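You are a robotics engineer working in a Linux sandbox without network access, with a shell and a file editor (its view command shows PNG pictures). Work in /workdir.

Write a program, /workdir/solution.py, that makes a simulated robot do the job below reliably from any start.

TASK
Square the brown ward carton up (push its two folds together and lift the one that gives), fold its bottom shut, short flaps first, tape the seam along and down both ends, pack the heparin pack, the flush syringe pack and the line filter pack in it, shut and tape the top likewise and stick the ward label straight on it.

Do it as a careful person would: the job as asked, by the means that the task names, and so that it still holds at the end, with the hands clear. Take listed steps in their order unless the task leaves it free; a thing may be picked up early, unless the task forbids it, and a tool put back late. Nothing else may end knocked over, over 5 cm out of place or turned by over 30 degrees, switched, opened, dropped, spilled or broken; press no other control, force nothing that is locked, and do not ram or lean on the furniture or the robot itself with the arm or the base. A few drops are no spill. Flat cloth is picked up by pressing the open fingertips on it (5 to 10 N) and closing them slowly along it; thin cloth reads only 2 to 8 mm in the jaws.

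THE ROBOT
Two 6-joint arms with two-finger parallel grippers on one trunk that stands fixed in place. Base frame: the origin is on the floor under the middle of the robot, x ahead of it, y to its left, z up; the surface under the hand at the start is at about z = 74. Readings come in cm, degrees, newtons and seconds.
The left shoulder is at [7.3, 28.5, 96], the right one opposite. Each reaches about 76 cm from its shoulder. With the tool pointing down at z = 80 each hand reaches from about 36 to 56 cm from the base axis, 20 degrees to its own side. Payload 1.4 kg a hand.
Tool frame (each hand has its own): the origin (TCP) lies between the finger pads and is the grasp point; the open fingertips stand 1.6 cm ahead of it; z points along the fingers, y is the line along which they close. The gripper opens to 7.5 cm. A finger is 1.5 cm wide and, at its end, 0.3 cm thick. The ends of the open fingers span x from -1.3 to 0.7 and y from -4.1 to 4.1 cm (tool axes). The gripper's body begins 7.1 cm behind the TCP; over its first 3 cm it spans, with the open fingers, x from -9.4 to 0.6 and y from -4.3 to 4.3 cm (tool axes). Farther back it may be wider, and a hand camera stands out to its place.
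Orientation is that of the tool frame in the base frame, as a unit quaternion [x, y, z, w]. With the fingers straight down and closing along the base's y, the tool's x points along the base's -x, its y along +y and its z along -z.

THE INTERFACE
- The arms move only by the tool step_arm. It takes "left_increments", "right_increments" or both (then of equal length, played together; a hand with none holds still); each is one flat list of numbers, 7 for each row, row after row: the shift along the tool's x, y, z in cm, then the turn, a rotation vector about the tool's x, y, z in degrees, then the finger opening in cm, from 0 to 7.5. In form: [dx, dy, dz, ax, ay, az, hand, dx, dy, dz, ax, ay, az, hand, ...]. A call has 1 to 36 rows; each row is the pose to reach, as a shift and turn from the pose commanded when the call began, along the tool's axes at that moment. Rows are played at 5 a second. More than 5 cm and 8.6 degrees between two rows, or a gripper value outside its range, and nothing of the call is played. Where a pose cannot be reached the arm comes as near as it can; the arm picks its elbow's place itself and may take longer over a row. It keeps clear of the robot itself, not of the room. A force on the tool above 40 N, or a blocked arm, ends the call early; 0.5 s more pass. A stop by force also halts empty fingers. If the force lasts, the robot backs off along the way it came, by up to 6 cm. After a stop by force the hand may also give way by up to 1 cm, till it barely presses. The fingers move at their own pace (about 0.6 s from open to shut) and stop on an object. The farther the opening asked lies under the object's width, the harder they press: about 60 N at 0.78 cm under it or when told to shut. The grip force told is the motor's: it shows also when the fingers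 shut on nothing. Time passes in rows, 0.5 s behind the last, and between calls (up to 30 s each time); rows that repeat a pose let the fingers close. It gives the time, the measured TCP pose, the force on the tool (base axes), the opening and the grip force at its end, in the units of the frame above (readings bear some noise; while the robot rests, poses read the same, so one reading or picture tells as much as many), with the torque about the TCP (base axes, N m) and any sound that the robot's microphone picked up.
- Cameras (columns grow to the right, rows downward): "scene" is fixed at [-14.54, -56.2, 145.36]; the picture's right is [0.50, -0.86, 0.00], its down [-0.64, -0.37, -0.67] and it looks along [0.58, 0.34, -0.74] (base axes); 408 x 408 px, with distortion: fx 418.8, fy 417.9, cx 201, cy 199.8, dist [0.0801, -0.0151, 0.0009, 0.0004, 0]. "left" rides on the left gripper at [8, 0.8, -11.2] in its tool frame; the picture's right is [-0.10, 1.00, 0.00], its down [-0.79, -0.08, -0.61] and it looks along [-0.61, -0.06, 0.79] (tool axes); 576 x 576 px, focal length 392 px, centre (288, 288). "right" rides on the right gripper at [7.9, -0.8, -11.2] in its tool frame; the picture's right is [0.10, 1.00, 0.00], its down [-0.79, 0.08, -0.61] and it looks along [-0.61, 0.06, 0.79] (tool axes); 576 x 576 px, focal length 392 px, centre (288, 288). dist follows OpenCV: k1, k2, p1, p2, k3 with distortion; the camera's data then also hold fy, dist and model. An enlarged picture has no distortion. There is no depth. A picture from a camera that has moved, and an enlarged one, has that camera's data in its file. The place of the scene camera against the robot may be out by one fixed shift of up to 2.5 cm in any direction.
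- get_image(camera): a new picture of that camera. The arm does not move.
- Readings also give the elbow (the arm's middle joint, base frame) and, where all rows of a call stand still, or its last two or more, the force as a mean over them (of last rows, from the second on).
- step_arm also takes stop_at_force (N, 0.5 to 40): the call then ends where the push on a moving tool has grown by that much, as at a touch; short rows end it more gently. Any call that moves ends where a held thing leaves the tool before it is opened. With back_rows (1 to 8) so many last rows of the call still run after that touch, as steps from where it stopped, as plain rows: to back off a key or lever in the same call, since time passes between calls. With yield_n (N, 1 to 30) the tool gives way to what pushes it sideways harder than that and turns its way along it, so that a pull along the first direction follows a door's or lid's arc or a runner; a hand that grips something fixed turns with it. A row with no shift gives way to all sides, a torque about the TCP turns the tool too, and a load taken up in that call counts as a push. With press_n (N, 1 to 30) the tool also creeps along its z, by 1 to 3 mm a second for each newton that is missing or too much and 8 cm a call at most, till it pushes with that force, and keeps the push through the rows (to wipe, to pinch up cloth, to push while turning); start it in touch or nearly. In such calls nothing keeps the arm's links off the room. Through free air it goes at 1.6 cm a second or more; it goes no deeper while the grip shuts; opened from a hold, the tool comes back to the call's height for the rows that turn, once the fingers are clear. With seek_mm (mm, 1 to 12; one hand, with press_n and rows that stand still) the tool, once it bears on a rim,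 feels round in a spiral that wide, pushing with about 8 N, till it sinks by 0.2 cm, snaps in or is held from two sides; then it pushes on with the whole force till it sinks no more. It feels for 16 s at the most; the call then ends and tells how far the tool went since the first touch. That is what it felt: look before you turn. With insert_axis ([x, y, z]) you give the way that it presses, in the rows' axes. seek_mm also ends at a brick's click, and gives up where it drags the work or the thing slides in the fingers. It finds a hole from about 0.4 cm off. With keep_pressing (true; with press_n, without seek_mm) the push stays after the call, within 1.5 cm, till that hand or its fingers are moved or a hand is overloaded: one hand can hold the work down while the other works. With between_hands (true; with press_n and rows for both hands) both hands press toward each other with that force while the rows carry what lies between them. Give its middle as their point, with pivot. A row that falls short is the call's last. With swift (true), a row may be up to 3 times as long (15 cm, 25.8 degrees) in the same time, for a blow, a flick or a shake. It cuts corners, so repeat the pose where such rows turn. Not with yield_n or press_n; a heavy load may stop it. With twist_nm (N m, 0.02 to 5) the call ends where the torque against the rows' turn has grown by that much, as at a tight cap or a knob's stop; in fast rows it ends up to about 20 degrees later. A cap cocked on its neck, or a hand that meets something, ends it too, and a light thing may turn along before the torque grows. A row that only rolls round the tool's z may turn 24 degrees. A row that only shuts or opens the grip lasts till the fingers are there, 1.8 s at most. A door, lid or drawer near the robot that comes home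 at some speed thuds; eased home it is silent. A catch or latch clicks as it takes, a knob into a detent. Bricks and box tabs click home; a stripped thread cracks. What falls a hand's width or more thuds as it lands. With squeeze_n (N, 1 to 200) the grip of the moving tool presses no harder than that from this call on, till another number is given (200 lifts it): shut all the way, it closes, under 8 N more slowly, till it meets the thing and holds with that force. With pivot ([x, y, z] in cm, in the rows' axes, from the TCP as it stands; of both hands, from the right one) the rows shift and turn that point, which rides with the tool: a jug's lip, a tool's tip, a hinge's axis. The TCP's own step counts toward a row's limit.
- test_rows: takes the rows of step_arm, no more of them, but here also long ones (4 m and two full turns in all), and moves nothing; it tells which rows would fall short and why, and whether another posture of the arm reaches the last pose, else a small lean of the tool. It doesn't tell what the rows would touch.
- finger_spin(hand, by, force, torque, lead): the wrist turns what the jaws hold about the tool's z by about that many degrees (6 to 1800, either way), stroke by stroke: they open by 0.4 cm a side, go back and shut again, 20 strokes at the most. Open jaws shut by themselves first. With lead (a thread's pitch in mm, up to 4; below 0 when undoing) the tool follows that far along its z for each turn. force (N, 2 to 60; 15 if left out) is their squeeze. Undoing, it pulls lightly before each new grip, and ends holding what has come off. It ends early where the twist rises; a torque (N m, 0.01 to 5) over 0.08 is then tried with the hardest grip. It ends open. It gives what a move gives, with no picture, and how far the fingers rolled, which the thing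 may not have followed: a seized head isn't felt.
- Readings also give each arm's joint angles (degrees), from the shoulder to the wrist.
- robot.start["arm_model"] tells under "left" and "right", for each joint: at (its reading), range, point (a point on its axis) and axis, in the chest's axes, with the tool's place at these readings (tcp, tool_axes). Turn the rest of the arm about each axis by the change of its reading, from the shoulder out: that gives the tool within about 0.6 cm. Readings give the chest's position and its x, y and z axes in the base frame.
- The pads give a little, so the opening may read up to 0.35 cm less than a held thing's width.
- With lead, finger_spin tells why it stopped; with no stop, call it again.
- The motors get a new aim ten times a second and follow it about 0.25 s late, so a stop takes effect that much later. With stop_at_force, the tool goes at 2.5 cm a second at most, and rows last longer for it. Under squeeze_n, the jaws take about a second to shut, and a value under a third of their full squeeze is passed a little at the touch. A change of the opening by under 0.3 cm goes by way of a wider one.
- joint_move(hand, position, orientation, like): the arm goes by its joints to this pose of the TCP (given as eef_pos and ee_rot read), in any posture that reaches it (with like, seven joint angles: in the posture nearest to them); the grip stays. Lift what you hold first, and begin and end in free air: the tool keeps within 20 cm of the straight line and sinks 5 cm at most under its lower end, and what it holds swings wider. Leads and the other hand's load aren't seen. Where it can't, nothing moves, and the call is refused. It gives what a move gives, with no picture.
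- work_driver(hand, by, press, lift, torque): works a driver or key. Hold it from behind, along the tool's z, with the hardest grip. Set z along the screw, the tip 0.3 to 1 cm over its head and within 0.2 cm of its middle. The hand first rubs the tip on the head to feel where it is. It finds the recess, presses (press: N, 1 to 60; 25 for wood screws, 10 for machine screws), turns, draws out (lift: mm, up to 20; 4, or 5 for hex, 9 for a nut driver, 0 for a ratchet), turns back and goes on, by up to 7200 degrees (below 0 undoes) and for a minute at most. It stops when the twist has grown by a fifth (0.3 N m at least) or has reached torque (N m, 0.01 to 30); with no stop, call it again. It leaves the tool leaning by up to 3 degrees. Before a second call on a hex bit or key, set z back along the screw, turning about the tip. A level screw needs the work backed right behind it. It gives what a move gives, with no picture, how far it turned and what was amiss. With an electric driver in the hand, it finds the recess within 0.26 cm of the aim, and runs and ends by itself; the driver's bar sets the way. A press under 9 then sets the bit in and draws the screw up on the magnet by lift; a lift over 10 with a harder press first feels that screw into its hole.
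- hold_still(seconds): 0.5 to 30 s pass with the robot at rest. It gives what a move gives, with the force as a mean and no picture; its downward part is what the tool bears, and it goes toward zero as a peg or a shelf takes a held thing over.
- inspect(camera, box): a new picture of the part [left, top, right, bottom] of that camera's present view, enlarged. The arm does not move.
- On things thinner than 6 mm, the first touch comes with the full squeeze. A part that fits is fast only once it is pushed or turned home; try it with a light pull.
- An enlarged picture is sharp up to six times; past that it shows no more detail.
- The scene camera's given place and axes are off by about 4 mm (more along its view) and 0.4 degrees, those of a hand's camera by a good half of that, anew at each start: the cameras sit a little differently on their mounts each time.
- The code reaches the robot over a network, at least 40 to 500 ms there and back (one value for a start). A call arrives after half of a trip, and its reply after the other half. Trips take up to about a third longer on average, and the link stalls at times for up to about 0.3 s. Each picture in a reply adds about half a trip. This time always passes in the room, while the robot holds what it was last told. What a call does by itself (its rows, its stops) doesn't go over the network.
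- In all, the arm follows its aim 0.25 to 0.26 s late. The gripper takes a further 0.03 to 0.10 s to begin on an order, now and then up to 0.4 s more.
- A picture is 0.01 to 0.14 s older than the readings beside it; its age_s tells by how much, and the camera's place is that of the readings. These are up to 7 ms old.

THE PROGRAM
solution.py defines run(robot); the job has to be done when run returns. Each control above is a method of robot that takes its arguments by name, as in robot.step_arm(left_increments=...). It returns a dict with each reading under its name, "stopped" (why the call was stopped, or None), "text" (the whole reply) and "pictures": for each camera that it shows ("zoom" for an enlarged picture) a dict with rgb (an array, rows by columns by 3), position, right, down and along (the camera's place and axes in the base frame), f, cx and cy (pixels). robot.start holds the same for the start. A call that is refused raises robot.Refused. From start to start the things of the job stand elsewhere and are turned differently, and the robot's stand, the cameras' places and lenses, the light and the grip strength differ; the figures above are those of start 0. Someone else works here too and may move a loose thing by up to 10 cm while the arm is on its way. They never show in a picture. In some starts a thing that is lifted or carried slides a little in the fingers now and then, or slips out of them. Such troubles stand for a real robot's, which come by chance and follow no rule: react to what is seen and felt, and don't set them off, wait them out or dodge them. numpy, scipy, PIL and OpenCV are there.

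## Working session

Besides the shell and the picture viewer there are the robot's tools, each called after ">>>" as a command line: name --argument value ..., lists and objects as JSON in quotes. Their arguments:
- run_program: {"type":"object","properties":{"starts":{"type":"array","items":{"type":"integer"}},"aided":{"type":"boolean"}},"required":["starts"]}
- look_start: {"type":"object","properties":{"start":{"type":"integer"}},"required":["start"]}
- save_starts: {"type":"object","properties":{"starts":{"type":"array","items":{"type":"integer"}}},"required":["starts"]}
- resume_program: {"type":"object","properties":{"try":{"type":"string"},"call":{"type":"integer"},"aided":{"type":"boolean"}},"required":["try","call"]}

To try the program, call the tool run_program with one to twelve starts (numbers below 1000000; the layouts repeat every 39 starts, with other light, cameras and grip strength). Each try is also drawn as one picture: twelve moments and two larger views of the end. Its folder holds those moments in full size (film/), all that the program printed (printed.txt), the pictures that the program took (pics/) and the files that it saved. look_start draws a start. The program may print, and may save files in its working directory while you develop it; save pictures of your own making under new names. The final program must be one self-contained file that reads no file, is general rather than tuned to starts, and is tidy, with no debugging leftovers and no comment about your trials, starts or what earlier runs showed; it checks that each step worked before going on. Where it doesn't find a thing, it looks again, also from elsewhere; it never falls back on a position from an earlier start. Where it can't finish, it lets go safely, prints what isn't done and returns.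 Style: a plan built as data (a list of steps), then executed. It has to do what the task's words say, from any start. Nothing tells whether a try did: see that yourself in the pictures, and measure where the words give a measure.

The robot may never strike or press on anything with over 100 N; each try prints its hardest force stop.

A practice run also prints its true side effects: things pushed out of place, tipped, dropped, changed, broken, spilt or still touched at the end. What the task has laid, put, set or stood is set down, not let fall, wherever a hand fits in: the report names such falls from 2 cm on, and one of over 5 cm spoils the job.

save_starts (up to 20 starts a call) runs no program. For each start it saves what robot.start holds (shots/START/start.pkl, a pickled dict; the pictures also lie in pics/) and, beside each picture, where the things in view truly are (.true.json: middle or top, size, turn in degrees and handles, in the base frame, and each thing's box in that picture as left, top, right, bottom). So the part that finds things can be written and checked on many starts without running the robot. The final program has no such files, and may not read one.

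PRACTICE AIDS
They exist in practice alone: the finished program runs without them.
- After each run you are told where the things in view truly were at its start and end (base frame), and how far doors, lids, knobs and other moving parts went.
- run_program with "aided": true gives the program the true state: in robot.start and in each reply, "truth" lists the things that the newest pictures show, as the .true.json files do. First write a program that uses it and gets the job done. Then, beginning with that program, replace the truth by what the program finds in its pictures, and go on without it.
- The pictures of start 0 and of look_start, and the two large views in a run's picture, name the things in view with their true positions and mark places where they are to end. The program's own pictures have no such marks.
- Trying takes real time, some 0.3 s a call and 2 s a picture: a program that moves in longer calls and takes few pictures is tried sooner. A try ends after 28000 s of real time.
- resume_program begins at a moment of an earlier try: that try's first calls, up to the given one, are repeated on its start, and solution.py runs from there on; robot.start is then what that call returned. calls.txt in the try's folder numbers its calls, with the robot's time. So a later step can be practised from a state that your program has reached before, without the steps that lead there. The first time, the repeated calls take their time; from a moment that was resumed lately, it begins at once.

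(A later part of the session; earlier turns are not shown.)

```bash
cd /workdir; cat src/j_tape.py; cat dev/r1.py dev/fake.py dev/dry.py dev/harness.py dev/mk.sh dev/resume.sh
```

```text
# ---------------------------------------------------------------- the tape gun

GUN, GUN_WEIGHT, HANDLE = 'tape gun', 4.9, 2.2
ROLLER, GUN_MIDDLE = np.array([14.15, -5, 2.9]), np.array([2.5, -0.5, 2.9])
# The gun lies nose away, but is worked with the hand the other way round: so it is first turned on the table.
TURNING_GRIPS = [(abs(lean) * 0.02 + abs(x + 7) * 0.1, Pose([x, -1.75, 2.9], turn(Y * lean) @ axes(-Z, x=-X)))
                 for x in (-6, -7.5, -9) for lean in (-24, -12, 0, 10, 20)]
WORKING_GRIP = Pose([-5, -1.75, 2.9], axes(heading(0, -65), x=X))
# The roller's way in the carton's frame: x, z, the nose's tilt, and the push along x and z.
TAPE_START = [(-14.2, -5.1, 90, 0, 0), (-12.4, -4.8, 90, 3, 1), (-12.4, -4.6, 90, 7, 1), (-12.4, -3.6, 90, 7, 1)]
TAPE_ON = [(-12.4, -2, 90, 6, 1), (-12.4, 0.2, 90, 5, 1), (-12.05, 1.2, 86, 4, -2), (-11.2, 1.6, 82, 2, -5), (-8, 1.6, 70, 2, -7),
           (-4, 1.6, 70, 2, -7), (0.5, 1.6, 70, 2, -7)]
TAPE_OFF = [(3.5, 1.6, 65, 2, -7), (7, 1.6, 55, 2, -7), (10.5, 1.6, 45, 2, -7), (13.4, 1, 37, 2, 0), (13, -1, 33, 0.5, -1.5),
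            (12.3, -1.3, 33, -4.5, -1.5), (12.3, -3, 33, -6, -2), (12.3, -4.6, 33, -6, -2), (12.3, -4.7, 33, -7, -2)]
TAPE_CUT = [(13.2, -4.8, 45, 0, 0), (13.5, -4.8, 60, 0, 0), (15.3, -4.8, 75, 0, 0), (18, -5.5, 82, 0, 0), (20.5, -6, 85, 0, 0), (23, -6.5, 85, 0, 0)]


class Taper(Folder):
    def grip_keys(self, frame, grip):
        return [frame @ grip + Z * 0.4, frame @ grip @ Pose(Z * -7)]

    def take(self, name, grip, opening, width, lift, squeeze=200):
        """Shuts the right hand on a thing that it stands over, and lifts it a little. False, if it holds nothing of that width."""
        goal = foot(self.places[name]) @ grip
        self.move('right', goal @ Pose(Z * -3.5), opening=opening, speed=2)
        self.settle('right', tries=1)
        self.move('right', goal, speed=1.2)
        if abs(self.grip('right', 0, squeeze) - width + 0.15) > 0.55:
            self.grip('right', opening)
            self.move('right', goal @ Pose(Z * -7), speed=2)
            return False
        self.lying, self.hold, self.load['right'] = self.places[name], grip, carried(grip.inverse(), BALLS[name])
        self.put(name, None)
        self.move('right', goal + Z * lift, speed=1.2)
        return self.holds(name, width)

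    def holds(self, name, width):
        """Whether the thing is still in the right hand; if not, it is looked for below."""
        if self.width('right') > width - 0.8:
            return True
        frame, self.load['right'] = self.command['right'] @ self.hold.inverse(), EMPTY
        self.put(name, (*frame.p[:2], self.lying[2]))
        self.locate(name, 'right')
        return False

    def lay(self, name, place, opening):
        goal = foot(place) @ self.hold
        if max(self.command['right'].gap(goal)) > 2:
            self.travel('right', goal + Z * 5)
        self.move('right', goal + Z, goal, speed=0.8)
        self.grip('right', opening)
        self.load['right'] = EMPTY
        self.put(name, place)
        self.move('right', goal @ Pose(Z * -7), speed=2)

    def turning_grip(self, *frames):
        _, grip, room, _ = self.best('right', TURNING_GRIPS, lambda grip: [pose for frame in frames for pose in self.grip_keys(frame, grip)],
                                     opening=5, skip=(GUN, 'table', 'arm'))
        return grip, room

    def turning_way(self, place):
        """The grip and the frames by which the gun is best swung round to this place, and the room that they leave."""
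        fixed, start, best = Obstacles(self.things, (GUN,)), foot(self.places[GUN]), (-99, None, None)
        for detour in sorted(product(range(-6, 7, 3), range(-6, 10, 3), [0]), key=np.linalg.norm):
            frames = [start.toward(foot(place), share) + np.multiply(detour, sin(180 * share) ** 0.5) for share in np.arange(0, 1, 0.125)] + [foot(place)]
            room = min(fixed.nearest(carried(frame, BALLS[GUN]))[0] for frame in frames) + 1
            if room > best[0] and best[0] < 1.5:
                grip, hand_room = self.turning_grip(*frames[::2])
                best = max(best, (min(room, hand_room), grip, frames), key=lambda way: way[0])
        return best

    def turn_gun(self, place):
        for _ in range(4):
            room, grip, frames = self.turning_way(place)
            if room < -0.5:
                raise Trouble('there is no room to turn the tape gun')
            self.arrive('right', self.grip_keys(frames[0], grip)[1], 5)
            if self.locate(GUN, 'right', self.look('right')) < 2.5 and self.take(GUN, grip, 5, HANDLE, 0.7):
                self.move('right', *[frame @ grip + Z * 0.7 for frame in frames[1:]], speed=1.5, spin=4)
                self.lay(GUN, place, 5)
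                if self.locate(GUN, 'right', self.look('right')) < 2:
                    return
        raise Trouble('the tape gun could not be turned')

    def stage_gun(self):
        """Lays the gun where the working grip can be taken, out of the carton's way."""
        self.gun_home = self.places[GUN]
        self.shift_until(GUN, lambda frame, slack: self.turning_grip(frame)[1] > 0.4 + 0.8 * slack, force=9)
        self.gun_start = self.places[GUN]
        fixed, gauge = Obstacles(self.things, (GUN,)), self.gauge('right', 4.5, (GUN, 'table', 'arm'))
        zone, places = self.claim(), []
        for shift in product(range(-10, 17, 2), range(-10, 17, 2), range(-10, 121, 10)):
            frame = foot(self.gun_start + shift)
            room = gauge(self.grip_keys(frame, WORKING_GRIP), 0.5)[0]
            if room > 0.5:
                balls = carried(frame, BALLS[GUN])
                room = min(room, fixed.nearest(balls)[0], between(balls, zone) + 1, self.desk.margin(frame.at(HUB)) - 4,
                           Obstacles(TRUNK).nearest(balls + [0, 0, 4, 0])[0], 2)
                places += [(np.hypot(*shift[:2]) * 0.05 + abs(shift[2]) * 0.005 - room, shift)] * int(room > 0.3)
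        self.gun_stage = next((self.gun_start + shift for _, shift in sorted(places)[:40]
                               if not any(shift) or self.turning_way(self.gun_start + shift)[0] > 0), None)
        if self.gun_stage is None:
            raise Trouble('there is no place to lay the tape gun ready')
        print('   stage', self.gun_home.round(), self.gun_start.round(), self.gun_stage.round())  #dev
        if any(self.gun_stage != self.gun_start):
            self.turn_gun(self.gun_stage)

    def upright(self, x, z, tilt, y=0):
        """The right hand's pose for the roller at this place in the carton's frame."""
        R = np.column_stack([heading(180, -tilt), heading(180, 90 - tilt), Y])
        return self.carton.frame @ placing(np.array([x, y, z]), R, ROLLER) @ self.hold

    def bearing_on(self, pose, force):
        """The command that carries the gun at this pose and presses its roller on with this force."""
        roller, middle, lift = self.hold.local(ROLLER), self.hold.local(GUN_MIDDLE), Z * GUN_WEIGHT
        return pushing('right', pose, force + lift, roller, cross(pose.R @ (middle - roller), lift) * 0.01)

    def check_gun(self):
        """The left hand looks how the gun lies in the right one, and where that puts it against the carton. True, if it is fit to work."""
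        views = self.watch('left', self.carton.frame.at(0, 0, 7), 42, 35, OPEN)
        tool, height = self.pose('right'), self.carton.height

        def hold(values):
            return Pose(self.hold.p + values[:3], turn(values[3:]) @ self.hold.R)

        def gun(values):
            return [('tape', box) for colour, box in parts_of(GUN, tool @ hold(values).inverse()) if colour != 'red']

        cover, spread = Cover(views, ['tape']), np.array([1.2, 0.4, 1, 1.5, 6, 1.5])
        _, start = climb(lambda values: cover.sums(gun(values))[0] - 5 * ((values / spread) ** 2).sum(), np.zeros(6), spread, 3)
        fit = Fit(views, lambda values: gun(values[:6]) + Carton(values[6:], height).parts(), np.r_[np.zeros(6), self.carton.values],
                  np.r_[spread, 0.5, 0.5, 1.5, 1.5, 5, 5, 5, 5], self.calibration, start=np.r_[start, self.carton.values])
        count, match = agreement(views, gun(fit.values[:6]), self.screens())
        print('   gun in hand', start, fit.values[:6], fit.doubt[:6], count, round(match, 2), (fit.values[6:] - self.carton.values)[:3], gun_miss(self, tool @ hold(fit.values[:6]).inverse(), fit.values[6:]))  #dev
        if count < 15 or match < 0.5 or abs(fit.values[4]) > 14:
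            return False
        self.learn(fit)
        self.hold = (tool @ hold(fit.values[:6]).inverse()).inverse() @ self.pose('right')
        self.stand(Carton(fit.values[6:], height))
        return True

    def fetch_gun(self):
        for _ in range(4):
            self.rest('left')
            self.locate(GUN, 'right')
            if self.gauge('right', 4.5, (GUN, 'table'))(self.grip_keys(foot(self.places[GUN]), WORKING_GRIP))[0] < 0.2:
                self.turn_gun(self.gun_stage)
            self.arrive('right', self.grip_keys(foot(self.places[GUN]), WORKING_GRIP)[1], 4.5)
            if self.take(GUN, WORKING_GRIP, 4.5, HANDLE, 4):
                self.travel('right', self.bearing_on(self.upright(-4, 9.5, 65), ZERO))
                if self.holds(GUN, HANDLE):
                    if self.check_gun():
                        return
                    self.lay(GUN, self.gun_stage, 4.5)
        raise Trouble('the tape gun could not be taken')

    def shut_flaps(self):
        """The open left hand comes down on both long flaps and follows them till they lie flat. Returns its pose there."""
        frame = self.carton.frame

        def astride(fold):
            pose = frame @ placing(np.array([6.5, 0, 0.4 + FOLD_RADIUS * cos(fold) + 0.3 * sin(fold)]), pointing(180, 45), TIP)
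            return pose, min(OPEN, 2 * (FLAP - FOLD_RADIUS * sin(fold) + 0.3 * cos(fold)))

        self.arrive('left', astride(25)[0] + Z * 2, OPEN)
        self.play({'left': [(pushing('left', astride(fold)[0], -Z * 20 * ramp(fold, 35, 70)), astride(fold)[1]) for fold in (25, *range(30, 91, 4), 90)]})
        peek(self, 'shut', frame.local(self.pose('left').at(TIP)))  #dev
        if frame.local(self.pose('left').at(TIP))[2] > 1.8:
            raise Trouble('the long flaps do not shut')
        self.stand(self.carton.folded(**dict.fromkeys(WALLS, 90)))
        return astride(90)[0]

    def roll(self, way, drift):
        """Leads the roller along the way, taking out how it drifts wherever it does not press. Returns the tape's sounds."""
        frame, sounds = self.carton.frame, []
        for x, z, tilt, push_x, push_z in way:
            force = np.array([push_x, 0, push_z])
            text = self.move('right', self.bearing_on(self.upright(x + drift[0], z + drift[2], tilt, drift[1]), frame.R @ force), speed=0.5, spin=3, rows=3)
            miss = [x, 0, z] - frame.local(self.pose('right').at(self.hold.local(ROLLER)))
            drift += 0.6 * miss * (abs(force) < 3) * (force.any() or x < 0 or Y)
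            sounds += re.findall(r'\b(?:rip|snap)\b', text)
            print(f' {x},{z}:', *miss.round(1), *re.findall(r'\b(?:rip|snap)\b', text), end=';')  #dev
            if way is TAPE_CUT and 'snap' in sounds:
                break
        return sounds

    def run_gun(self):
        """Lays one strip from the far wall over the seam to the near wall. True, if it took at the start and ran on unbroken."""
        self.travel('right', self.bearing_on(self.upright(-16, -3, 90), ZERO))
        astride, drift = self.shut_flaps(), np.zeros(3)
        start, sounds = self.roll(TAPE_START, drift), self.roll(TAPE_ON, drift)
        peek(self, 'half')  #dev
        ahead = [self.upright(*step[:3]) for step in TAPE_OFF + TAPE_CUT]
        gun = {'gun %d %d' % (i, k): box for i, pose in enumerate(ahead) for k, (_, box) in enumerate(parts_of(GUN, pose @ self.hold.inverse()))}
        self.move('left', astride + Z * 1.5, astride + (Z * 2 + self.carton.frame.R[:, 0] * 4), speed=1)
        holder = self.hold_down([(x, -5.7, 0.6) for x in (3, 6, 0, -3)], 45, self.carton.frame.R @ [2, 0, -22], skip=('flap',),
                                other=np.vstack([arm_balls('right', pose, 2) for pose in ahead]), extra=gun)
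        sounds += self.roll(TAPE_OFF[:-2], drift)
        self.roll(TAPE_OFF[-2:], drift)
        peek(self, 'down')  #dev
        self.roll(TAPE_CUT, drift)
        self.move('right', self.bearing_on(self.upright(21, -4, 85), ZERO), speed=1)
        self.let_go('left', holder)
        self.move('right', *[self.bearing_on(self.upright(*step), ZERO) for step in ((19, 4, 88, 4), (8, 7, 88, 7))], speed=2)
        self.rest('left')
        self.lay(GUN, self.gun_stage, 4.5)
        return start[-1:] == ['rip'] and 'snap' not in sounds

    def taped(self, views, points):
        """Which of the points on the carton's middle plane show tape: a deeper orange than the card on both sides."""
        frame, marks = self.carton.frame, np.zeros(len(points), bool)
        for view in views:
            pixels = view.project(frame.at(points[:, None] + np.outer((-5.2, -0.6, 0.6, 5.2), Y)))
            orange = sample(view.orange, pixels)
            marks |= (sample(view.open, pixels).min(axis=1) > 0.9) & (orange[:, 1:3].min(axis=1) - orange[:, ::3].min(axis=1) > 0.25)
        return marks

    def tape_lies(self):
        """Whether the pictures show the flaps shut, and tape all along the seam and well down the near wall."""
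        views = self.find_carton(self.carton.folded(inner=50, outer=50), loose=0)
        frame = self.carton.frame
        along = self.taped(views, np.outer(np.arange(-10, 10.1), X) + Z * 0.6)
        views = self.watch('left', frame.at(9, 0, -2), 28, facing=frame.R[:, 0])
        self.stand(Carton(self.fit_carton(views, self.carton, 0).values, self.carton.height))
        down = self.taped(views, X * 11.2 - np.outer(np.arange(0.5, 10, 0.5), Z))
        print('   tape', *(''.join('.#'[int(k)] for k in marks) for marks in (along, down)))  #dev
        return min(self.carton.folds['inner'], self.carton.folds['outer']) > 80 and along.mean() > 0.9 and down[1:6].all()

    def tape(self):
        for last in (False, True):
            self.straighten('site')
            self.fetch_gun()
            unbroken = self.run_gun()
            if self.tape_lies() and (unbroken or last):
                return
        raise Trouble('the tape does not lie along the seam and down the ends')
STEPS_DEV=[('survey',),('make_room',),('take_flap',),('square',),('stage_gun',),('fold_short_flaps',149),('fold_long_flaps',),('straighten','site'),('fetch_gun',),('tape',),('straighten','turn_site'),('turn_over',),
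 ('fold_short_flaps',145),('fold_long_flaps',),('straighten','site'),('fetch_gun',),('tape',)]
def run(robot): drive(Job(robot),STEPS_DEV)
def FULL(T): return all(k in T for k in ('left wall','back wall','red tape gun','carton leaflet'))
Fake.test_rows=lambda s,**k:(setattr(s,'tests',getattr(s,'tests',0)+1),{'text':''})[1]
class Dry(Job):
    def survey(s):
        T=s.truth; a=np.array(T['left wall']['centre']); k=np.array(T['back wall']['centre'])
        s.put('flat carton',[*((a*15+k*22)/37)[:2],bearing(a-k)])
        for n in list(SHAPES)[1:]: t=T[{'tape gun':'red tape gun'}.get(n,n)]; s.put(n,[*t['centre'][:2],t['yaw']])
        D=s.desk=object.__new__(Desk); lf=T['carton leaflet']; D.yaw=-45 if lf['yaw']+90<-20 else 0; D.frame=level(0,0,TABLE,D.yaw)
        c=D.frame.local(s.middle('flat carton')); D.front,D.back,D.left=c[0]-20,c[0]+52,max(D.frame.local(s.middle(n))[1] for n in s.places)+11
        D.boxes={'left wall':Box(D.frame@Pose([0,D.left+21,50]),(400,40,100)),'back wall':Box(D.frame@Pose([D.back+21,0,50]),(40,400,100)),
                 'leaflet':Box(level(*lf['centre'][:2],TABLE,lf['yaw']+90)@Pose(X*-9.65,turn(Y*20))@Pose([8,0,10]),(16,43,37))}
        D.border=D.frame.local(carried(foot(s.places['tape gun']),BALLS['tape gun'])[:,:3])[:,1].min()-7
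        s.things.update({**D.boxes,'other work':Box(D.frame@Pose([60,D.border-30,0]),(200,60,18))})
        s.rest('right','left')
    def look(s,*h): return [None]
    def locate(s,*a,**k): return 0
    def find_carton(s,*a,**k):
        for h in SIDE: s.watch(h,s.carton.frame.at(0,0,-1),44,55)
    def touch(s,hand,pose,way,at=TIP): s.move(hand,pose+way*.2); return 0
    def grip(s,hand,opening,squeeze=200):
        Job.grip(s,hand,opening,squeeze); f=traceback.extract_stack()[-2].name
        return {'pinch_flap':.25,'twist':.3,'take':sys._getframe(1).f_locals.get('width')}.get(f,opening)
    def check_gun(s): s.watch('left', s.carton.frame.at(0, 0, 7), 42, 35); return True
    def roll(s,way,drift):
        for x,z,t,*f in way: s.move('right',s.upright(x,z,t),speed=1,spin=5)
        return True
    def holds(s,*a): return True
    def nudge_flap(s,*a): Job.nudge_flap(s,*a); return True
INK=dict(table=(112,135,118),card=(170,125,80),tape=(190,120,40),red=(185,55,50),white=(215,208,200),dark=(35,38,42),pack=(215,208,200),green=(40,140,90),blue=(50,90,180))
def render(f,hand):
    s=SIDE[hand]; C=f.P[hand]@Pose([8,.8*s,-11.2],axes(unit([-.61,-.06*s,.79]),x=unit([-.10*s,1,0])))
    v=object.__new__(View); v.eye=C; v.focal=392.; v.centre=np.array([288.,288]); W=f.world; D=W.desk
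    im=np.zeros((576,576,3),np.uint8); im[:]=(60,45,35)
    def draw(b,ink):
        o=v.outline(b.corners())
        if o is not None: cv2.fillConvexPoly(im,np.int32(np.clip(o,-2e4,2e4)*16),ink,cv2.LINE_AA,4)
    draw(Box(D.frame@Pose([(D.front+D.back)/2,D.left-80,-.05]),(D.back-D.front,160,.1)),INK['table'])
    for b in D.boxes.values(): draw(b,INK['white']) if b is not D.boxes['leaflet'] else draw(Box(b.pose@Pose([-8,0,4]),(.1,42,28)),INK['white'])
    J=f.job; places=J.places if J.desk and len(J.places)>=1 and 'other work' in J.things and LOG['step']!='survey' else W.places; parts=[]
    for n,p in places.items():
        parts+=[(q,0) for q in parts_of(n,p)]
        if n in PACKS: z=PACKS[n][1]; parts.append(((PACKS[n][0],Box(foot(p)@Pose([0,1.5,z[2]]),(z[0],1.5,.02))),-6))
    if J.carton: parts+=[(q,0) for q in J.carton.parts()]
    if len(J.load['right'])>60: parts+=[(q,-30) for q in parts_of(GUN,f.P['right']@J.hold.inverse())]
    parts+=[(('dark',b),0) for b in TRUNK.values()]
    for k,((c,b),bias) in enumerate(sorted(parts,key=lambda q:-np.linalg.norm(q[0][1].pose.p-C.p)-q[1]+3*q[0][1].pose.p[2]*(q[0][0]!='card'))): draw(b,tuple(int(x*(1-.06*(k%3))) for x in INK[c]))
    return dict(rgb=im,position=C.p,right=C.R[:,0],down=C.R[:,1],along=C.R[:,2],f=392.,cx=288.,cy=288.)
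if '-r' in sys.argv:
    sys.argv.remove('-r'); Truthful=Dry
    class Dry(Job):
        touch=Truthful.touch; grip=Truthful.grip; nudge_flap=Truthful.nudge_flap; holds=Truthful.holds; roll=Truthful.roll
    def get_image(f,camera):
        if not hasattr(f,'world'):
            f.world=Truthful(f); f.world.truth=f.job.truth; f.world.rest=lambda *a:0; f.world.survey()
        r=f.other(); r['pictures']={camera:render(f,camera)}; return r
    Fake.get_image=get_image
    _gi=get_image; SHOTS=[]
    def get_image(f,camera):
        r=_gi(f,camera); SHOTS.append(r['pictures'][camera]['rgb']); pickle.dump(SHOTS[-24:],open('tmp/shots.pkl','wb')); return r
    Fake.get_image=get_image
"""kinematic dry run with the truth in place of vision: python3 dev/dry.py [-v] START..."""
import sys,pickle,io,contextlib,os
os.chdir('/workdir'); exec(open('solution.py').read())
LAY=pickle.load(open('tmp/lay.pkl','rb'))
class Fake:
    class Refused(Exception): pass
    def __init__(s,n):
        s.start=pickle.load(open(f'shots/{n}/start.pkl','rb')); s.n=0; s.msgs=[]
        s.P={h:forward(h,np.delete(s.start[h+'_joint angles'],2))[0] for h in SIDE}; s.g={h:7.5 for h in SIDE}
    def reply(s):
        r={'text':'t: 0'+' snap'*(sys._getframe(6).f_locals.get('push_x') is not None and sys._getframe(6).f_locals.get('x')==18),'stopped':None,'pictures':{}}
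        for h in SIDE: r.update({h+'_eef_pos':s.P[h].p,h+'_joint angles':np.insert(inverse(h,s.P[h])[0],2,0),h+'_gripper_width':s.g[h],h+'_ft_force':np.zeros(3),h+'_ft_torque':np.zeros(3)})
        return r
    def step_arm(s,**k):
        s.n+=1; rows={h:np.reshape(k[h+'_increments'],(-1,7)) for h in SIDE if h+'_increments' in k}; P0=dict(s.P); worst={}
        W=Obstacles({**TRUNK,**s.job.things,'table':Box(Pose([40,0,69]),(200,200,8))},('flat','carton','what may')+('gun',)*(sys._getframe(4).f_code.co_name in('grip','move')))
        for i in range(len(next(iter(rows.values())))):
            for h,r in rows.items():
                P=P0[h]@Pose(r[i,:3],turn(r[i,3:6])); d,a=P.gap(s.P[h]); s.P[h]=P; s.g[h]=r[i,6]
                c={'reach':inverse(h,P)[1]/5-.3,'row':min(5-d,8.6-a)}
                B=s.job.balls(h,P,r[i,6]); tip=np.linalg.norm(B[:,:3]-P.p,axis=1)<2+r[i,6]/2
                g,n=W.nearest(B[~tip]); c[n]=g
                c['arm']=between(B,arm_balls(OTHER[h],s.P[OTHER[h]],s.g[OTHER[h]]))-2
                for n,v in c.items():
                    if v<min(0,worst.get((h,n),0)): worst[h,n]=v
        if worst:
            st=[f for f in traceback.extract_stack() if f.name not in('call','play','move','step_arm','travel','arrive')][-1]
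            s.msgs.append(f'{st.name}:{st.lineno} '+', '.join(f'{h[0]} {n} {v:.1f}' for (h,n),v in worst.items()))
        return s.reply()
    def other(s,**k): s.n+=1; return s.reply()
    get_image=inspect=hold_still=other
def peek(*a,**k): pass
truth=snapshot=carton_miss=gun_miss=peek
exec(open('dev/fake.py').read())
verbose='-v' in sys.argv
for n in [int(a) for a in sys.argv[1:] if a!='-v'] or [n for n in LAY if FULL(LAY[n])]:
    f=Fake(n); f.job=Dry(f); f.job.truth=LAY[n]; out=io.StringIO(); t=time.time(); LOG['n']=0
    with contextlib.redirect_stdout(sys.stdout if verbose else out): drive(f.job,STEPS_DEV)
    L=out.getvalue().splitlines(); keep=[l.strip()[:150] for l in L if 'TROUBLE' in l or (os.environ.get('SHOW') and any(w in l for w in os.environ['SHOW'].split(',')))]
    print(n,getattr(f.job,'site',''),f.n,getattr(f,'tests',0),f'{time.time()-t:.0f}s',sum('slide' in l for l in L),'|'.join(keep),'|'.join(dict.fromkeys(f.msgs))[:400],flush=True)


# ---- development harness
import pickle, base64, time, traceback
from copy import deepcopy
np.set_printoptions(precision=2, suppress=True, linewidth=190)
KNOWN = ['t:', 'chest', 'stops so far', 'stopped in'] + [h + k for h in SIDE for k in ('_eef', '_ee_rot', '_ft_', '_gripper_w', '_finger_f', '_joint a', '_elbow', '_mean f', ' joints allow')]
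LOG = dict(n=0, T={}, fresh=[], views=[], step='')
def note(r):
    if r.get('truth') is not None: LOG['fresh'] = []
    for t in r.get('truth') or []:
        k = t['name'].replace('brown ward carton ', ''); LOG['T'][k] = t; LOG['fresh'].append(k)
_call, _look = Arms.call, Eyes.look
def call(self, name, **kw):
    LOG['n'] += 1; r = _call(self, name, **kw); note(r); LOG['last'] = r
    if name == 'test_rows':
        if 'other arm' in r['text']: print('  ? refused', LOG['n'], [f.name for f in traceback.extract_stack()][-5:-2])
    elif name not in ('get_image', 'inspect'):
        extra = [l[:170] for l in r['text'].split('\n') if not any(l.startswith(p) for p in KNOWN)]
        if extra: print('  !', LOG['n'], extra)
        if 'other arm' in r['text']:
            A, L = (arm_balls(h, self.read(h), self.width(h)) for h in ('right', 'left')); G = cdist(A[:, :3], L[:, :3]) - A[:, None, 3] - L[None, :, 3]
            i, j = np.unravel_index(G.argmin(), G.shape); print('  ! gap', round(G.min(), 1), i, j, [r[h + '_joint angles'] for h in ('right', 'left')])
    return r
def look(self, *hands):
    out = []
    for h in hands:
        out += _look(self, h); p = LOG['last']['pictures'][h]; P = self.read(h); O = self.pose(OTHER[h])
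        LOG['views'].append(dict(n=LOG['n'], step=str(LOG['step']), job=(dict(self.places), self.carton and (self.carton.values, self.carton.height)), hand=h, pic={k: v for k, v in p.items() if k != 'rgb'}, read=(P.p, P.R), width=self.width(h), other=arm_balls(OTHER[h], O, self.width(OTHER[h])),
                                 cal=(self.calibration.offset.copy(), self.calibration.doubt.copy()), T=dict(LOG['T']), fresh=list(LOG['fresh']), tables=deepcopy(self.tables)))
    pickle.dump(LOG['views'], open('views.pkl', 'wb'))
    return out
Arms.call, Eyes.look = call, look
def truth(*tag):
    T = LOG['T']; c = T.get('brown ward carton', {}) if 'brown ward carton' in LOG['fresh'] else {}
    print(f"#{LOG['n']}", *tag, *([c['centre'], c['yaw'], c['tilt']] if c else []), ' '.join(f"{''.join(w[0] for w in k.split())}={t['now']:.0f}" for k, t in sorted(T.items()) if 'now' in t and k in LOG['fresh'] and k != 'back wall' and (abs(t['now']) > .5)))

def peek(job, *tag, cams=('scene',)):
    seen = []
    for c in cams: job.call('get_image', camera=c); seen += LOG['fresh']
    LOG['fresh'] = seen; T = LOG['T']
    truth(*tag, *[f"{k[0]}{T[k]['centre']}" for k in ('left wall', 'right wall', 'back wall') if k in seen])
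def check(job, *names):
    T = LOG['T']; out = []
    for n in names or job.places:
        try:
            if n == 'flat carton':
                a = np.array(T['left wall']['centre']); k = np.array(T['back wall']['centre']); p = np.array([*((a * 15 + k * 22) / 37)[:2], bearing(a - k)])
            else: t = T[{'tape gun': 'red tape gun'}.get(n, n)]; p = np.array([*t['centre'][:2], t['yaw']])
            d = job.places[n] - p; d[2] = wrap(d[2], 180); out.append(f'{n[:3]}{d.round(1)}')
        except KeyError: pass
    return ' '.join(out)
def carton_miss(v):
    T = LOG['T']; seen = set(k for d in LOG['views'][-2:] for k in d['fresh'])
    if not all(k in seen for k in ('left wall', 'right wall')): return ''
    a, b = np.array(T['left wall']['centre']), np.array(T['right wall']['centre'])
    return 'miss', np.r_[v[:2] - (a + b)[:2] / 2, wrap(v[2] - bearing(a - b), 180)].round(1), ' '.join(f"{''.join(w[0] for w in k.split())}={t['now']:.0f}" for k, t in sorted(T.items()) if 'now' in t and k in seen and k != 'back wall' and abs(t['now']) > 3)
def gun_miss(job, frame, v):
    T = LOG['T']
    if not all(k in LOG['fresh'] for k in ('red tape gun', 'left wall', 'right wall')): return ''
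    a, b = np.array(T['left wall']['centre']), np.array(T['right wall']['centre']); B = level(*(a + b)[:2] / 2, 0, bearing(a - b))
    return 'miss', (level(*v[:2], 0, v[2]).local(frame.at(0, 0, 2.9)) - B.local(T['red tape gun']['centre'])).round(1), T['red tape gun']['tilt']
def snapshot(job, name):
    state = {k: v for k, v in job.__dict__.items() if k not in ('robot', 'reading')}
    def plain(o):
        if isinstance(o, (Pose, Box, Desk, Carton, Calibration)): return ('@', type(o).__name__, plain(o.__dict__))
        if isinstance(o, dict): return {k: plain(v) for k, v in o.items()}
        return o
    pickle.dump((plain(state), LOG['T']), open(f"state_{LOG['n']:03d}_{name}.pkl", 'wb'))
def restore(job, blob):
    def rich(o):
        if isinstance(o, tuple) and len(o) == 3 and isinstance(o[0], str) and o[0] == '@':
            x = object.__new__(globals()[o[1]]); x.__dict__.update(rich(o[2])); return x
        if isinstance(o, dict): return {k: rich(v) for k, v in o.items()}
        return o
    state, LOG['T'] = pickle.loads(base64.b64decode(blob)); job.__dict__.update(rich(state))
RESUME = None
def drive(job, plan):
    note(job.robot.start); first = 0
    if RESUME: restore(job, RESUME[2]); LOG['n'] = RESUME[0]; first = RESUME[1]
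    for k, (name, *args) in list(enumerate(plan))[first:]:
        LOG['step'] = name; t = time.time()
        try: getattr(job, name)(*args) if isinstance(name, str) else name(job, *args)
        except Trouble as e: print('TROUBLE', LOG['n'], name, str(e)[:300], [f'{f.name}:{f.lineno}' for f in traceback.extract_tb(e.__traceback__)][1:]); return
        if isinstance(name, str): print(f"== {k} {name} #{LOG['n']} {time.time() - t:.0f}s", check(job) if name in ('survey',) else ''); snapshot(job, k + 1)
class Job(Carrier): pass
#!/bin/bash
cd /workdir; cat src/*.py dev/harness.py "$@" > solution.py; python3 -m py_compile solution.py
#!/bin/bash
# usage: resume.sh RUNDIR STEPINDEX devfile ; builds solution.py that goes on with that step
cd /workdir; F=$(ls $1/state_*_$2.pkl); N=$(basename $F | cut -d_ -f2); N=$((10#$N))
echo "RESUME=($N,$2,'$(base64 -w0 $F)')" > tmp/res.py; dev/mk.sh $3 tmp/res.py; echo "call $N"
```

```bash
cd /workdir; cat src/h_square.py src/i_fold.py
```

```text
# ---------------------------------------------------------------- making room, and squaring the carton up

BODY = Box(Pose(Z * 2), (25, 19, 4)).balls()
FOOTPRINT = np.vstack([BODY, [(x, 9.5 * cos(a), 12.5 + 9.5 * sin(a), 3) for x in (-9, -3, 3, 9) for a in range(0, 360, 30)]])
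WORK_ROOM = np.array([(-16, 0, 8, 4), (-18, 0, 15, 6), (-18, 0, 22, 6), (17, 0, 7, 4), (20, 0, 13, 6)], float)
TURN_ROOM = np.array([(-17, 0, 11, 5), (-24, 7, 14, 7), (20, 0, 13, 6)], float)
DWELL = 24  # rows for which a fold is held, so that it springs back less
LOWER_TIP = np.array([-0.3, -OPEN / 2, 1.6])
HOOK = axes(heading(-98, -48), x=heading(-8))


def hooking(flat, y, z):
    """The open left hand with its lower fingertip at the short bottom flap of the flat carton."""
    return flat @ placing(np.array([7, y, z]), HOOK, LOWER_TIP)


def on_flap(bend):
    """The left hand on that flap, seen from the flap's wall: x along the wall from its crease, y toward the flap, z outward."""
    return Pose([3.5, 5.3, 0], turn(X * bend)) @ Pose([0, 6.5, 0], axes(heading(-98), x=X))


ALOFT = placing(np.array([44, -6, 107.0]), turn(Z * 50) @ turn(X * 10), on_flap(25).p)


def rolled(angle):
    return ALOFT @ Pose(ZERO, turn(Y * angle)) @ on_flap(np.interp(angle, (0, 90), (25, 12)))


def standing(site):
    """The left hand on the flap of the carton that stands at this site."""
    return site @ Pose([11, -7.5, 12.6], np.column_stack([Y, Z, X])) @ on_flap(26)


class Squarer(Slider):
    def packs_near(self, balls, margin=1.0):
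        packs = [name for name in PACKS if name in self.places]
        return [name for name in packs if Obstacles({name: self.things[name + ' 0']}).nearest(balls)[0] < margin]

    def choose_sites(self):
        """Where the carton is to stand for taping, and where for being turned over and packed: in good reach and clear of what stays."""
        fixed, gun = Obstacles(self.things, ('pack', 'flat carton', 'gun')), Obstacles({key: self.things[key] for key in self.things if 'gun' in key})
        gauge = self.gauge('left', 2, ('pack', 'flat carton', 'gun', 'arm'))

        def cost(place, body, ends, farthest):
            frame = foot(place)
            body, ends = carried(frame, body), carried(frame, ends)
            room = min(fixed.nearest(body)[0] - 1, fixed.nearest(ends)[0], gun.nearest(body)[0] - 1, self.desk.margin(body[:, :3]).min() + 2)
            left, right = np.hypot(*(frame.at(X * 11) - shoulder('left'))[:2]), np.hypot(*(frame.p - shoulder('right'))[:2])
            return (max(0, 2 - room) * 2 + max(0, left - farthest) * 0.8 + max(0, 34 - right) * 0.8 + max(0, right - 38) * 0.6
                    + len(self.packs_near(body)) * 0.15)

        def for_taping(place):
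            return cost(place, BODY, WORK_ROOM, 53.5) + np.hypot(place[0] - 41, place[1] + 24) * 0.1 + abs(place[2] - 124) * 0.15

        def for_turning(place):
            return cost(place, FOOTPRINT, TURN_ROOM, 57) + np.hypot(*(place - self.site)[:2]) * 0.1 + abs(place[2] - 108) * 0.05

        def for_twisting(place):
            carton = Carton([*place, 0, 0, 0, 0, 0], ON_BOTTOM)
            _, last, grips = PINCHES['outer']
            room = max(gauge([carton.flap('outer', fold) @ grip for fold in (last, 50, 0)])[0] for _, grip in grips)
            return for_turning(place) + max(0, 1.5 - room) * 3

        spots = list(product(np.arange(32, 49, 1.5), np.arange(-36, -5, 1.5)))
        self.site = min((np.r_[spot, yaw] for spot in spots for yaw in (120, 124, 128)), key=for_taping)
        self.turn_site = min(sorted((np.r_[spot, yaw] for spot in spots for yaw in (90, 96, 102, 108, 114)), key=for_turning)[:80], key=for_twisting)
        print('   sites', self.site, self.turn_site, round(for_taping(self.site), 1), round(for_turning(self.turn_site), 1), round(for_twisting(self.turn_site), 1))  #dev

    def claim(self):
        """Balls that fill what the carton needs at its sites."""
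        return np.vstack([carried(foot(self.site), BODY), carried(foot(self.turn_site), np.vstack([FOOTPRINT, TURN_ROOM]))])

    def hook_keys(self, flat):
        return [hooking(flat, 14.1, 1), hooking(flat, 8.2, 3.5), hooking(flat, 15, 9)]

    def choose_bench(self, chosen):
        """Where the flat carton has to lie for the left hand to get at its flap: where it is, else as chosen before, else anew."""
        here = self.places['flat carton']
        gauge = self.gauge('left', OPEN, ('pack', 'flat carton', 'table', 'arm'))
        if gauge(self.hook_keys(foot(here)))[0] > 0.9:
            return here
        if chosen is not None and np.hypot(*(chosen - here)[:2]) > 3:
            return chosen
        fixed, best = Obstacles(self.things, ('pack', 'flat carton')), (np.inf, None)
        for shift in sorted(product(range(-10, 19, 2), range(-20, 21, 2), range(-64, 33, 8)), key=lambda s: np.hypot(s[0], s[1]) + abs(s[2]) * 0.4):
            cost, flat = (np.hypot(*shift[:2]) + abs(shift[2]) * 0.4) * 0.1, foot(here + shift)
            if cost > best[0]:
                break
            room = min(gauge(self.hook_keys(flat), 1)[0], self.desk.margin(flat.p) - 8)
            if room > 1:
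                balls = carried(flat, BALLS['flat carton'])
                room = min(room, fixed.nearest(balls)[0] + 1)
                best = min(best, (cost + max(0, 2.2 - room) * 2 + 0.5 * len(self.packs_near(balls)), tuple(here + shift)))
        if best[1] is None:
            raise Trouble('there is no place to square the carton')
        return np.array(best[1])

    def make_room(self):
        self.choose_sites()
        chosen = None
        for _ in range(7):
            chosen = self.choose_bench(chosen)
            here, bench = foot(self.places['flat carton']), foot(chosen)
            frames = [here.toward(bench, share) for share in np.linspace(0, 1, 12)]
            moving = max(here.gap(bench)) > 0.1
            zones = [self.claim()] + [arm_balls('left', pose, OPEN) for pose in self.hook_keys(bench)]
            zones += [carried(frame, BALLS['flat carton']) for frame in frames[5::2] if moving]
            print('   bench', bench.p[:2], round(bench.yaw), moving)  #dev
            if self.clear_packs(np.vstack(zones)):
                continue
            if not moving:
                return
            self.slide('flat carton', frames, 8)
        raise Trouble('the flat carton does not slide to where it can be squared')

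    def clear_packs(self, zone):
        """Slides the packs out of the zone, and to where they can be fetched once the carton stands. True, if any had to move."""
        carton = Carton([*self.turn_site, 0, 0, 0, 0, 0], ON_BOTTOM).boxes()

        def fit(name):
            def accept(frame, slack):
                return (Obstacles({name: parts_of(name, frame)[0][1]}).nearest(zone)[0] > 0.8 + 1.7 * slack
                        and self.slide_choice(name, [frame], extra=carton)[2] > 0.6 + 0.8 * slack)
            return accept

        amiss = [name for name in PACKS if not fit(name)(foot(self.places[name]), 0)]
        for name in sorted(amiss, key=lambda name: -self.desk.frame.local(self.middle(name))[1]):
            self.shift_until(name, fit(name))
        return bool(amiss)

    def pin(self):
        """Finds the flat carton anew and pins it down with the right hand. Returns its frame and the right hand's pose."""
        for _ in range(3):
            self.rest('right')
            self.arrive('left', hooking(foot(self.places['flat carton']), 17, 8), OPEN)
            if self.locate('flat carton', 'left', self.look('left')) < 1.5:
                break
            self.make_room()
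        flat = foot(self.places['flat carton'])
        self.travel('left', hooking(flat, 16, 7), OPEN)
        ways = postures('right', flat.p, range(-45, 46, 15), (50, 60, 70, 80), pitch=80) + postures('right', flat.p, (0,), (90,), range(-90, 91, 30))
        choices = [(cost + abs(x - 7) * 0.1 + abs(y + 2) * 0.1, placing(flat.at(x, y, 0.9), R, TIP)) for x in (7, 3, -1) for y in (-2, -5) for cost, R in ways]
        hands = np.vstack([arm_balls('left', pose, OPEN) for pose in self.hook_keys(flat)])
        pin = self.choose('right', choices, lambda pose: [pose + Z * 0.5, pose + Z * 4], opening=OPEN, skip=('flat carton', 'table'), other=hands, enough=1.6)
        self.arrive('right', pin + Z * 4, OPEN)
        self.move('right', pin + Z, pushing('right', pin, -Z * 16), speed=1)
        print('   pin', flat.local(pin.at(TIP)))  #dev
        return flat, pin

    def nudge_flap(self, flat, height):
        """Presses the fingertip against the flap's edge and carries it up, so that it stays a little raised. False, if it met no edge."""
        def on_edge(bend, force):
            pose = hooking(flat, 5.3 + 7.1 * cos(bend), height + 7.1 * sin(bend))
            return pushing('left', pose, flat.R @ turn(X * bend) @ [0, -force, min(3, bend / 6)], LOWER_TIP)

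        for y in (13.9, 13.2):
            self.move('left', hooking(flat, y, height), speed=0.6)
            self.settle('left', within=0.05)
        self.move('left', hooking(flat, 12.3, height), on_edge(0, 3), speed=0.4)
        tip = flat.local(self.pose('left').at(LOWER_TIP))
        truth('edge', round(height, 2), tip)  #dev
        met = tip[1] > 12
        if met:
            self.move('left', *[on_edge(bend, 5 - bend / 16) for bend in range(4, 41, 6)], speed=0.5)
            peek(self, 'nudged', flat.local(self.pose('left').at(LOWER_TIP)))  #dev
        self.move('left', hooking(flat, 15, self.command['left'].at(LOWER_TIP)[2] - TABLE + 0.5), speed=1)
        return met

    def pinch_flap(self, flat, floor):
        """Hooks the raised flap up and shuts the fingers on it. Returns their opening."""
        self.move('left', hooking(flat, 14.2, floor + 1.3), speed=1.5)
        self.settle('left', tries=1)
        self.move('left', *[hooking(flat, 5.3 + r * cos(a), floor + 1.3 + r * sin(a)) for a, r in ((0, 6.4), (15, 5.6), (30, 4.8), (42, 3.9))], speed=0.5)
        start = self.command['left']
        self.play({'left': [(start @ Pose(Y * -3.6 * k / 8), OPEN * (1 - k / 8)) for k in range(1, 9)]}, squeeze_n=20)
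        width = self.grip('left', 0)
        peek(self, 'pinched', round(width, 2))  #dev
        return width

    def take_flap(self):
        """The right hand pins the carton while the left one feels for the upper flap's edge, from above, and pinches that flap."""
        heights = list(np.arange(1.0, 0.2, -0.12))
        while heights:
            flat, pin = self.pin()
            self.move('left', hooking(flat, 14.2, 1.2), speed=2)
            self.settle('left', tries=1)
            floor = -self.touch('left', hooking(flat, 14.2, 0), -Z, LOWER_TIP)
            self.move('left', hooking(flat, 14.2, floor + 1.5))
            print('   floor', round(floor, 2))  #dev
            while heights and not self.nudge_flap(flat, floor + heights.pop(0)):
                pass
            held = 0.1 < self.pinch_flap(flat, floor) < 0.52
            if not held:
                self.move('left', self.command['left'], self.command['left'] @ Pose(Z * -7), opening=3, speed=1.5, rows=3)
            self.move('right', pin + Z * 3, pin + Z * 7)
            if held:
                return
        raise Trouble('the flap of the flat carton could not be pinched')

    def square(self):
        flat = foot(self.places['flat carton'])
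        self.rest('right')
        self.put('flat carton', None)
        under = max(0, 19 - flat.at(-18.5, 12.6, 0)[0])
        lifted = self.command['left'].turned(flat.R[:, 1] * -14, flat.at(X * -18.5)) + flat.R[:, 0] * min(12, under / cos(flat.yaw))
        self.move('left', self.command['left'].turned(flat.R[:, 1] * -14, flat.at(X * -18.5)), lifted, lifted + Z * 8, speed=1.5, spin=3)
        self.move('left', rolled(0), speed=2, spin=4)
        peek(self, 'aloft', ALOFT.at(7.5, 0, 0), ALOFT.at(-11, 0, 0))  #dev
        stop = placing(ALOFT.at(-18, 3, 0), pointing(30, 50), TIP)
        self.travel('right', stop + Z * 6, 0)
        self.move('right', stop, speed=1.5)
        for angles in ((20, 45, 70, 90), (147,) * DWELL, (75,)):
            self.move('left', *map(rolled, angles), spin=5)
            peek(self, 'rolled', angles[-1])  #dev
        self.move('right', stop + Z * 4, post('right', -30, 28, 110, 52))
        self.rest('right')
        site = foot(self.site) @ level(0, 3, 0, -9)
        over = standing(site) + (Z * 6 + site.R[:, 0] * 4)
        self.move('left', rolled(75).toward(over, 0.5) + Z * 4, over, speed=2, spin=5)
        peek(self, 'hanging', site.at(11, 0, 12.6), site.at(-11, 0, 12.6))  #dev
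        self.move('left', standing(site) + Z * 1.5, standing(site) - Z * 0.3, speed=1)
        peek(self, 'down')  #dev
        self.play({'left': [(self.command['left'], opening) for opening in (1, 1, 1.6, 1.6, 2.5, 2.5, 4, 4)]})
        self.move('left', self.command['left'] @ Pose(Z * -6))
        self.stand(Carton([*self.site, -6, -22, 0, 0, 0], ON_FLAPS))
        self.find_carton()


# ---------------------------------------------------------------- folding flaps

FOLD_RADIUS, SPRING_BACK, BEND = 5.6, 0.59, 108
CREASE_MOMENT, TWIST_FORCE, BEND_FORCE = 0.02, 8, 6


class Folder(Squarer):
    def twist(self, wall):
        """Pinches a flap and turns it about its hinge while pressing down: a push would only shove the light carton along."""
        (hand, last, grips), carton = PINCHES[wall], self.carton
        first, axis = carton.folds[wall], -carton.hinge(wall).R[:, 1]

        def keys(grip):
            return [carton.flap(wall) @ grip @ Pose(Z * -6)] + [carton.flap(wall, fold) @ grip for fold in np.linspace(first, last, 4)]

        self.rest(OTHER[hand])
        grip = self.choose(hand, grips, keys, opening=0.5, skip=('carton' if hand == 'left' else wall + ' flap',), enough=1.5)
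        self.arrive(hand, keys(grip)[0], 4)
        self.move(hand, keys(grip)[1], speed=1.5)
        if 0.1 < self.grip(hand, 0) < 0.6:
            peek(self, 'pinched', wall, grip.p, grip.R[:, 2])  #dev
            path = []
            for fold in np.linspace(first, last, 22):
                moment = max(0, CREASE_MOMENT * WALLS[wall][2] * ramp(fold - first, 0, 35) - TWIST_FORCE * grip.p[2] * sin(fold) / 100)
                path.append(pushing(hand, carton.flap(wall, fold) @ grip, -Z * TWIST_FORCE, ZERO, axis * moment))
            self.move(hand, *path, *path[-1:] * DWELL)
            x, _, z = carton.hinge(wall).local(self.pose(hand).p)
            peek(self, 'twisted', round(bearing([z, -x])))  #dev
            self.stand(carton.folded(**{wall: SPRING_BACK * min(bearing([z, -x]), last)}))
            self.move(hand, self.carton.flap(wall) @ grip, rows=8)
        self.grip(hand, 2.5)
        self.move(hand, self.command[hand] @ Pose(Z * -6), speed=2)
        self.find_carton(carton)

    def back_up(self, hand, wall):
        """Sets the shut fingertips against a wall, so that the carton cannot slide that way. Returns the way back."""
        hinge = self.carton.hinge(wall)
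        choices = [(cost * 0.4 + R[:, 2] @ hinge.R[:, 0] * 2, placing(hinge.at(0.5, 0, -1.8), R, TIP))
                   for cost, R in postures(hand, hinge.p, range(-60, 61, 15), range(25, 96, 10), range(-90, 91, 30))]
        out = hinge.R[:, 0] * 3
        pose = self.choose(hand, choices, lambda pose: [pose + out * 0.4, pose + out], opening=0, enough=1, other=self.balls(OTHER[hand], REST[OTHER[hand]]))
        print('   backs', hinge.R.T @ pose.R[:, 2], hinge.R.T @ pose.R[:, 0])  #dev
        self.rest(OTHER[hand])
        self.arrive(hand, pose + out, 0)
        self.move(hand, pose, speed=1)
        return pose + out

    def lean_on(self, hand, wall, way, folds, at, dwell=0):
        """Leads a fingertip along the way that a short flap takes through these angles, and presses on the flap as it goes."""
        first = self.carton.folds[wall]
        forces = np.interp(folds, (first, first + 20, max(80, first + 21), max(115, first + 22)), (0, BEND_FORCE, BEND_FORCE, 2.5))
        path = [pushing(hand, pose, self.carton.flap(wall, fold).R[:, 0] * -force, at) for pose, fold, force in zip(way, folds, forces)]
        self.move(hand, *path, *path[-1:] * (2 + dwell))

    def bend(self, wall):
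        """The left hand's shut fingertips press the near flap down while the right ones back the carton up."""
        carton, hinge, first = self.carton, self.carton.hinge(wall), self.carton.folds[wall]
        folds = np.linspace(first - 20, BEND, 26)

        def poses(choice, folds):
            return [placing(carton.flap(wall, fold).at(0.4, choice[0], FOLD_RADIUS), choice[1], TIP) for fold in folds]

        backing = self.back_up('right', 'far')
        choices = [(cost * 0.4 + abs(R[:, 2] @ hinge.R[:, 0] + 0.6) * 2 + abs(along) * 0.4, (along, R)) for along in (0, -2, 2)
                   for cost, R in postures('left', hinge.p, range(-60, 61, 15), range(25, 96, 10), range(-90, 91, 30))]
        choice = self.choose('left', choices, lambda choice: poses(choice, folds[::5]), opening=0, skip=(wall + ' flap',), enough=1.5)
        self.arrive('left', *poses(choice, [first - 32]), 0)
        self.lean_on('left', wall, poses(choice, folds), folds, TIP, DWELL)
        peek(self, 'bent', wall, choice[0], hinge.local(self.pose('left').at(TIP)))  #dev
        self.stand(carton.folded(**{wall: SPRING_BACK * BEND}))
        self.move('left', *poses(choice, np.linspace(BEND, 50, 8)), *[pose + Z * 3 for pose in poses(choice, [50])])
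        self.move('right', backing)
        self.find_carton(*[carton.folded(**{wall: fold}) for fold in np.arange(first, 50, 12)])

    def crease(self, wall, last):
        """The open right hand comes down astride a short wall, one finger on the flap, and squeezes the flap toward the wall."""
        carton, hinge, first, s = self.carton, self.carton.hinge(wall), self.carton.folds[wall], 1 if wall == 'far' else -1
        folds, inner = np.linspace(min(first, 70) - 20, 122, 26), TIP + Y * s * (OPEN / 2 + 0.15)

        def poses(choice, folds):
            leans = np.interp(folds, (30, 110), choice[1:])
            return [placing(carton.flap(wall, fold).at(0.2, choice[0] * s, np.interp(fold, (90, 122), (5.2, 5.8))),
                            hinge.R @ axes([0, s * sin(lean), -cos(lean)], y=-X * s), inner) for fold, lean in zip(folds, leans)]

        backing = self.back_up('left', 'near') if first < 50 else self.rest('left')
        choices = [(abs(high - low) * 0.01 + abs(along) * 0.2, (along, high, low)) for along in np.arange(-4.5, 0.1, 0.5) for high in (0, 10, 20, 30) for low in (-4, 0, 4, 8, 12)]
        choice = self.choose('right', choices, lambda choice: poses(choice, folds[::5]), opening=OPEN, skip=(wall,), enough=1.2)
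        way = poses(choice, folds)
        print('   crease', choice, self.gauge('right', OPEN, (wall,))(way))  #dev
        self.arrive('right', *poses(choice, [folds[0] - 10]), OPEN)
        self.lean_on('right', wall, way, folds, inner)
        depth = -hinge.local(self.pose('right').at(inner))[2]
        peek(self, 'astride', hinge.local(self.pose('right').at(inner)))  #dev
        gap = CARD + np.clip(depth, 2, 4) * np.tan(np.radians(180 - last))
        way[-1] += hinge.R[:, 0] * (CARD / 2 - gap / 2 - hinge.local(way[-1].p)[0])
        self.move('right', way[-1])
        insist(self.play, {'right': [(way[-1], gap)] * DWELL}, squeeze_n=20)
        done = depth > 2 and self.width('right') < gap + 0.4
        peek(self, 'creased', wall, round(gap, 2), self.width('right'), self.reading.get('right_finger_force'))  #dev
        insist(self.play, {'right': [(way[-1], opening) for opening in np.linspace(gap + 0.5, OPEN, 8)]})
        insist(self.move, 'right', *poses(choice, np.linspace(115, 40, 8)), speed=1.2)
        if backing:
            self.move('left', backing)
        self.stand(carton.folded(**{wall: SPRING_BACK * last if done else 60}))
        self.find_carton(*[carton.folded(**{wall: fold}) for fold in np.arange(min(first, 49), 50, 12) if not done])
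        # The long flaps hide a short one that is folded this far, so what the fingers felt counts.
        self.stand(self.carton.folded(**{wall: SPRING_BACK * last if done else min(self.carton.folds[wall], 60)}))

    def work_flap(self, wall, least, action, *arguments):
        """Repeats an action until the flap rests folded by at least this angle."""
        for _ in range(4):
            if self.carton.folds[wall] < least:
                action(wall, *arguments)
        if self.carton.folds[wall] < least:
            raise Trouble('the %s flap does not fold' % wall)

    def fold_short_flaps(self, crease):
        for wall in ('far', 'near'):
            self.work_flap(wall, 15, self.twist)
        self.work_flap('far', 72, self.crease, crease)
        self.work_flap('near', 52, self.bend)
        self.work_flap('near', 76, self.crease, crease)

    def fold_long_flaps(self):
        for wall in ('outer', 'inner'):
            self.work_flap(wall, 38, self.twist)

    def hold_down(self, spots, pitch, force, **options):
        """The left hand's shut fingertips press on the carton, at one of these spots. Returns their pose."""
        frame = self.carton.frame
        choices = [(cost + 0.15 * k, placing(frame.at(spot), R, TIP)) for k, spot in enumerate(spots)
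                   for cost, R in postures('left', frame.p, range(-60, 31, 10), range(20, 71, 10), range(-90, 91, 30), pitch)]
        pose = self.choose('left', choices, lambda pose: [pose + Z * 1.2], opening=0, enough=1.5, **options)
        print('   hold', frame.local(pose.at(TIP)), frame.R.T @ pose.R[:, 2], self.gauge('left', 0, **options)([pose + Z * 1.2]))  #dev
        self.travel('left', pose + Z * 2.5 - pose.R[:, 2] * 1.5, 0)
        self.settle('left', tries=1)
        self.move('left', pose + Z * 0.5, pushing('left', pose, force), speed=0.8)
        return pose

    def let_go(self, hand, pose):
        self.move(hand, pose + Z, pose + Z * 2.5 - pose.R[:, 2] * 3, speed=1.2)
```

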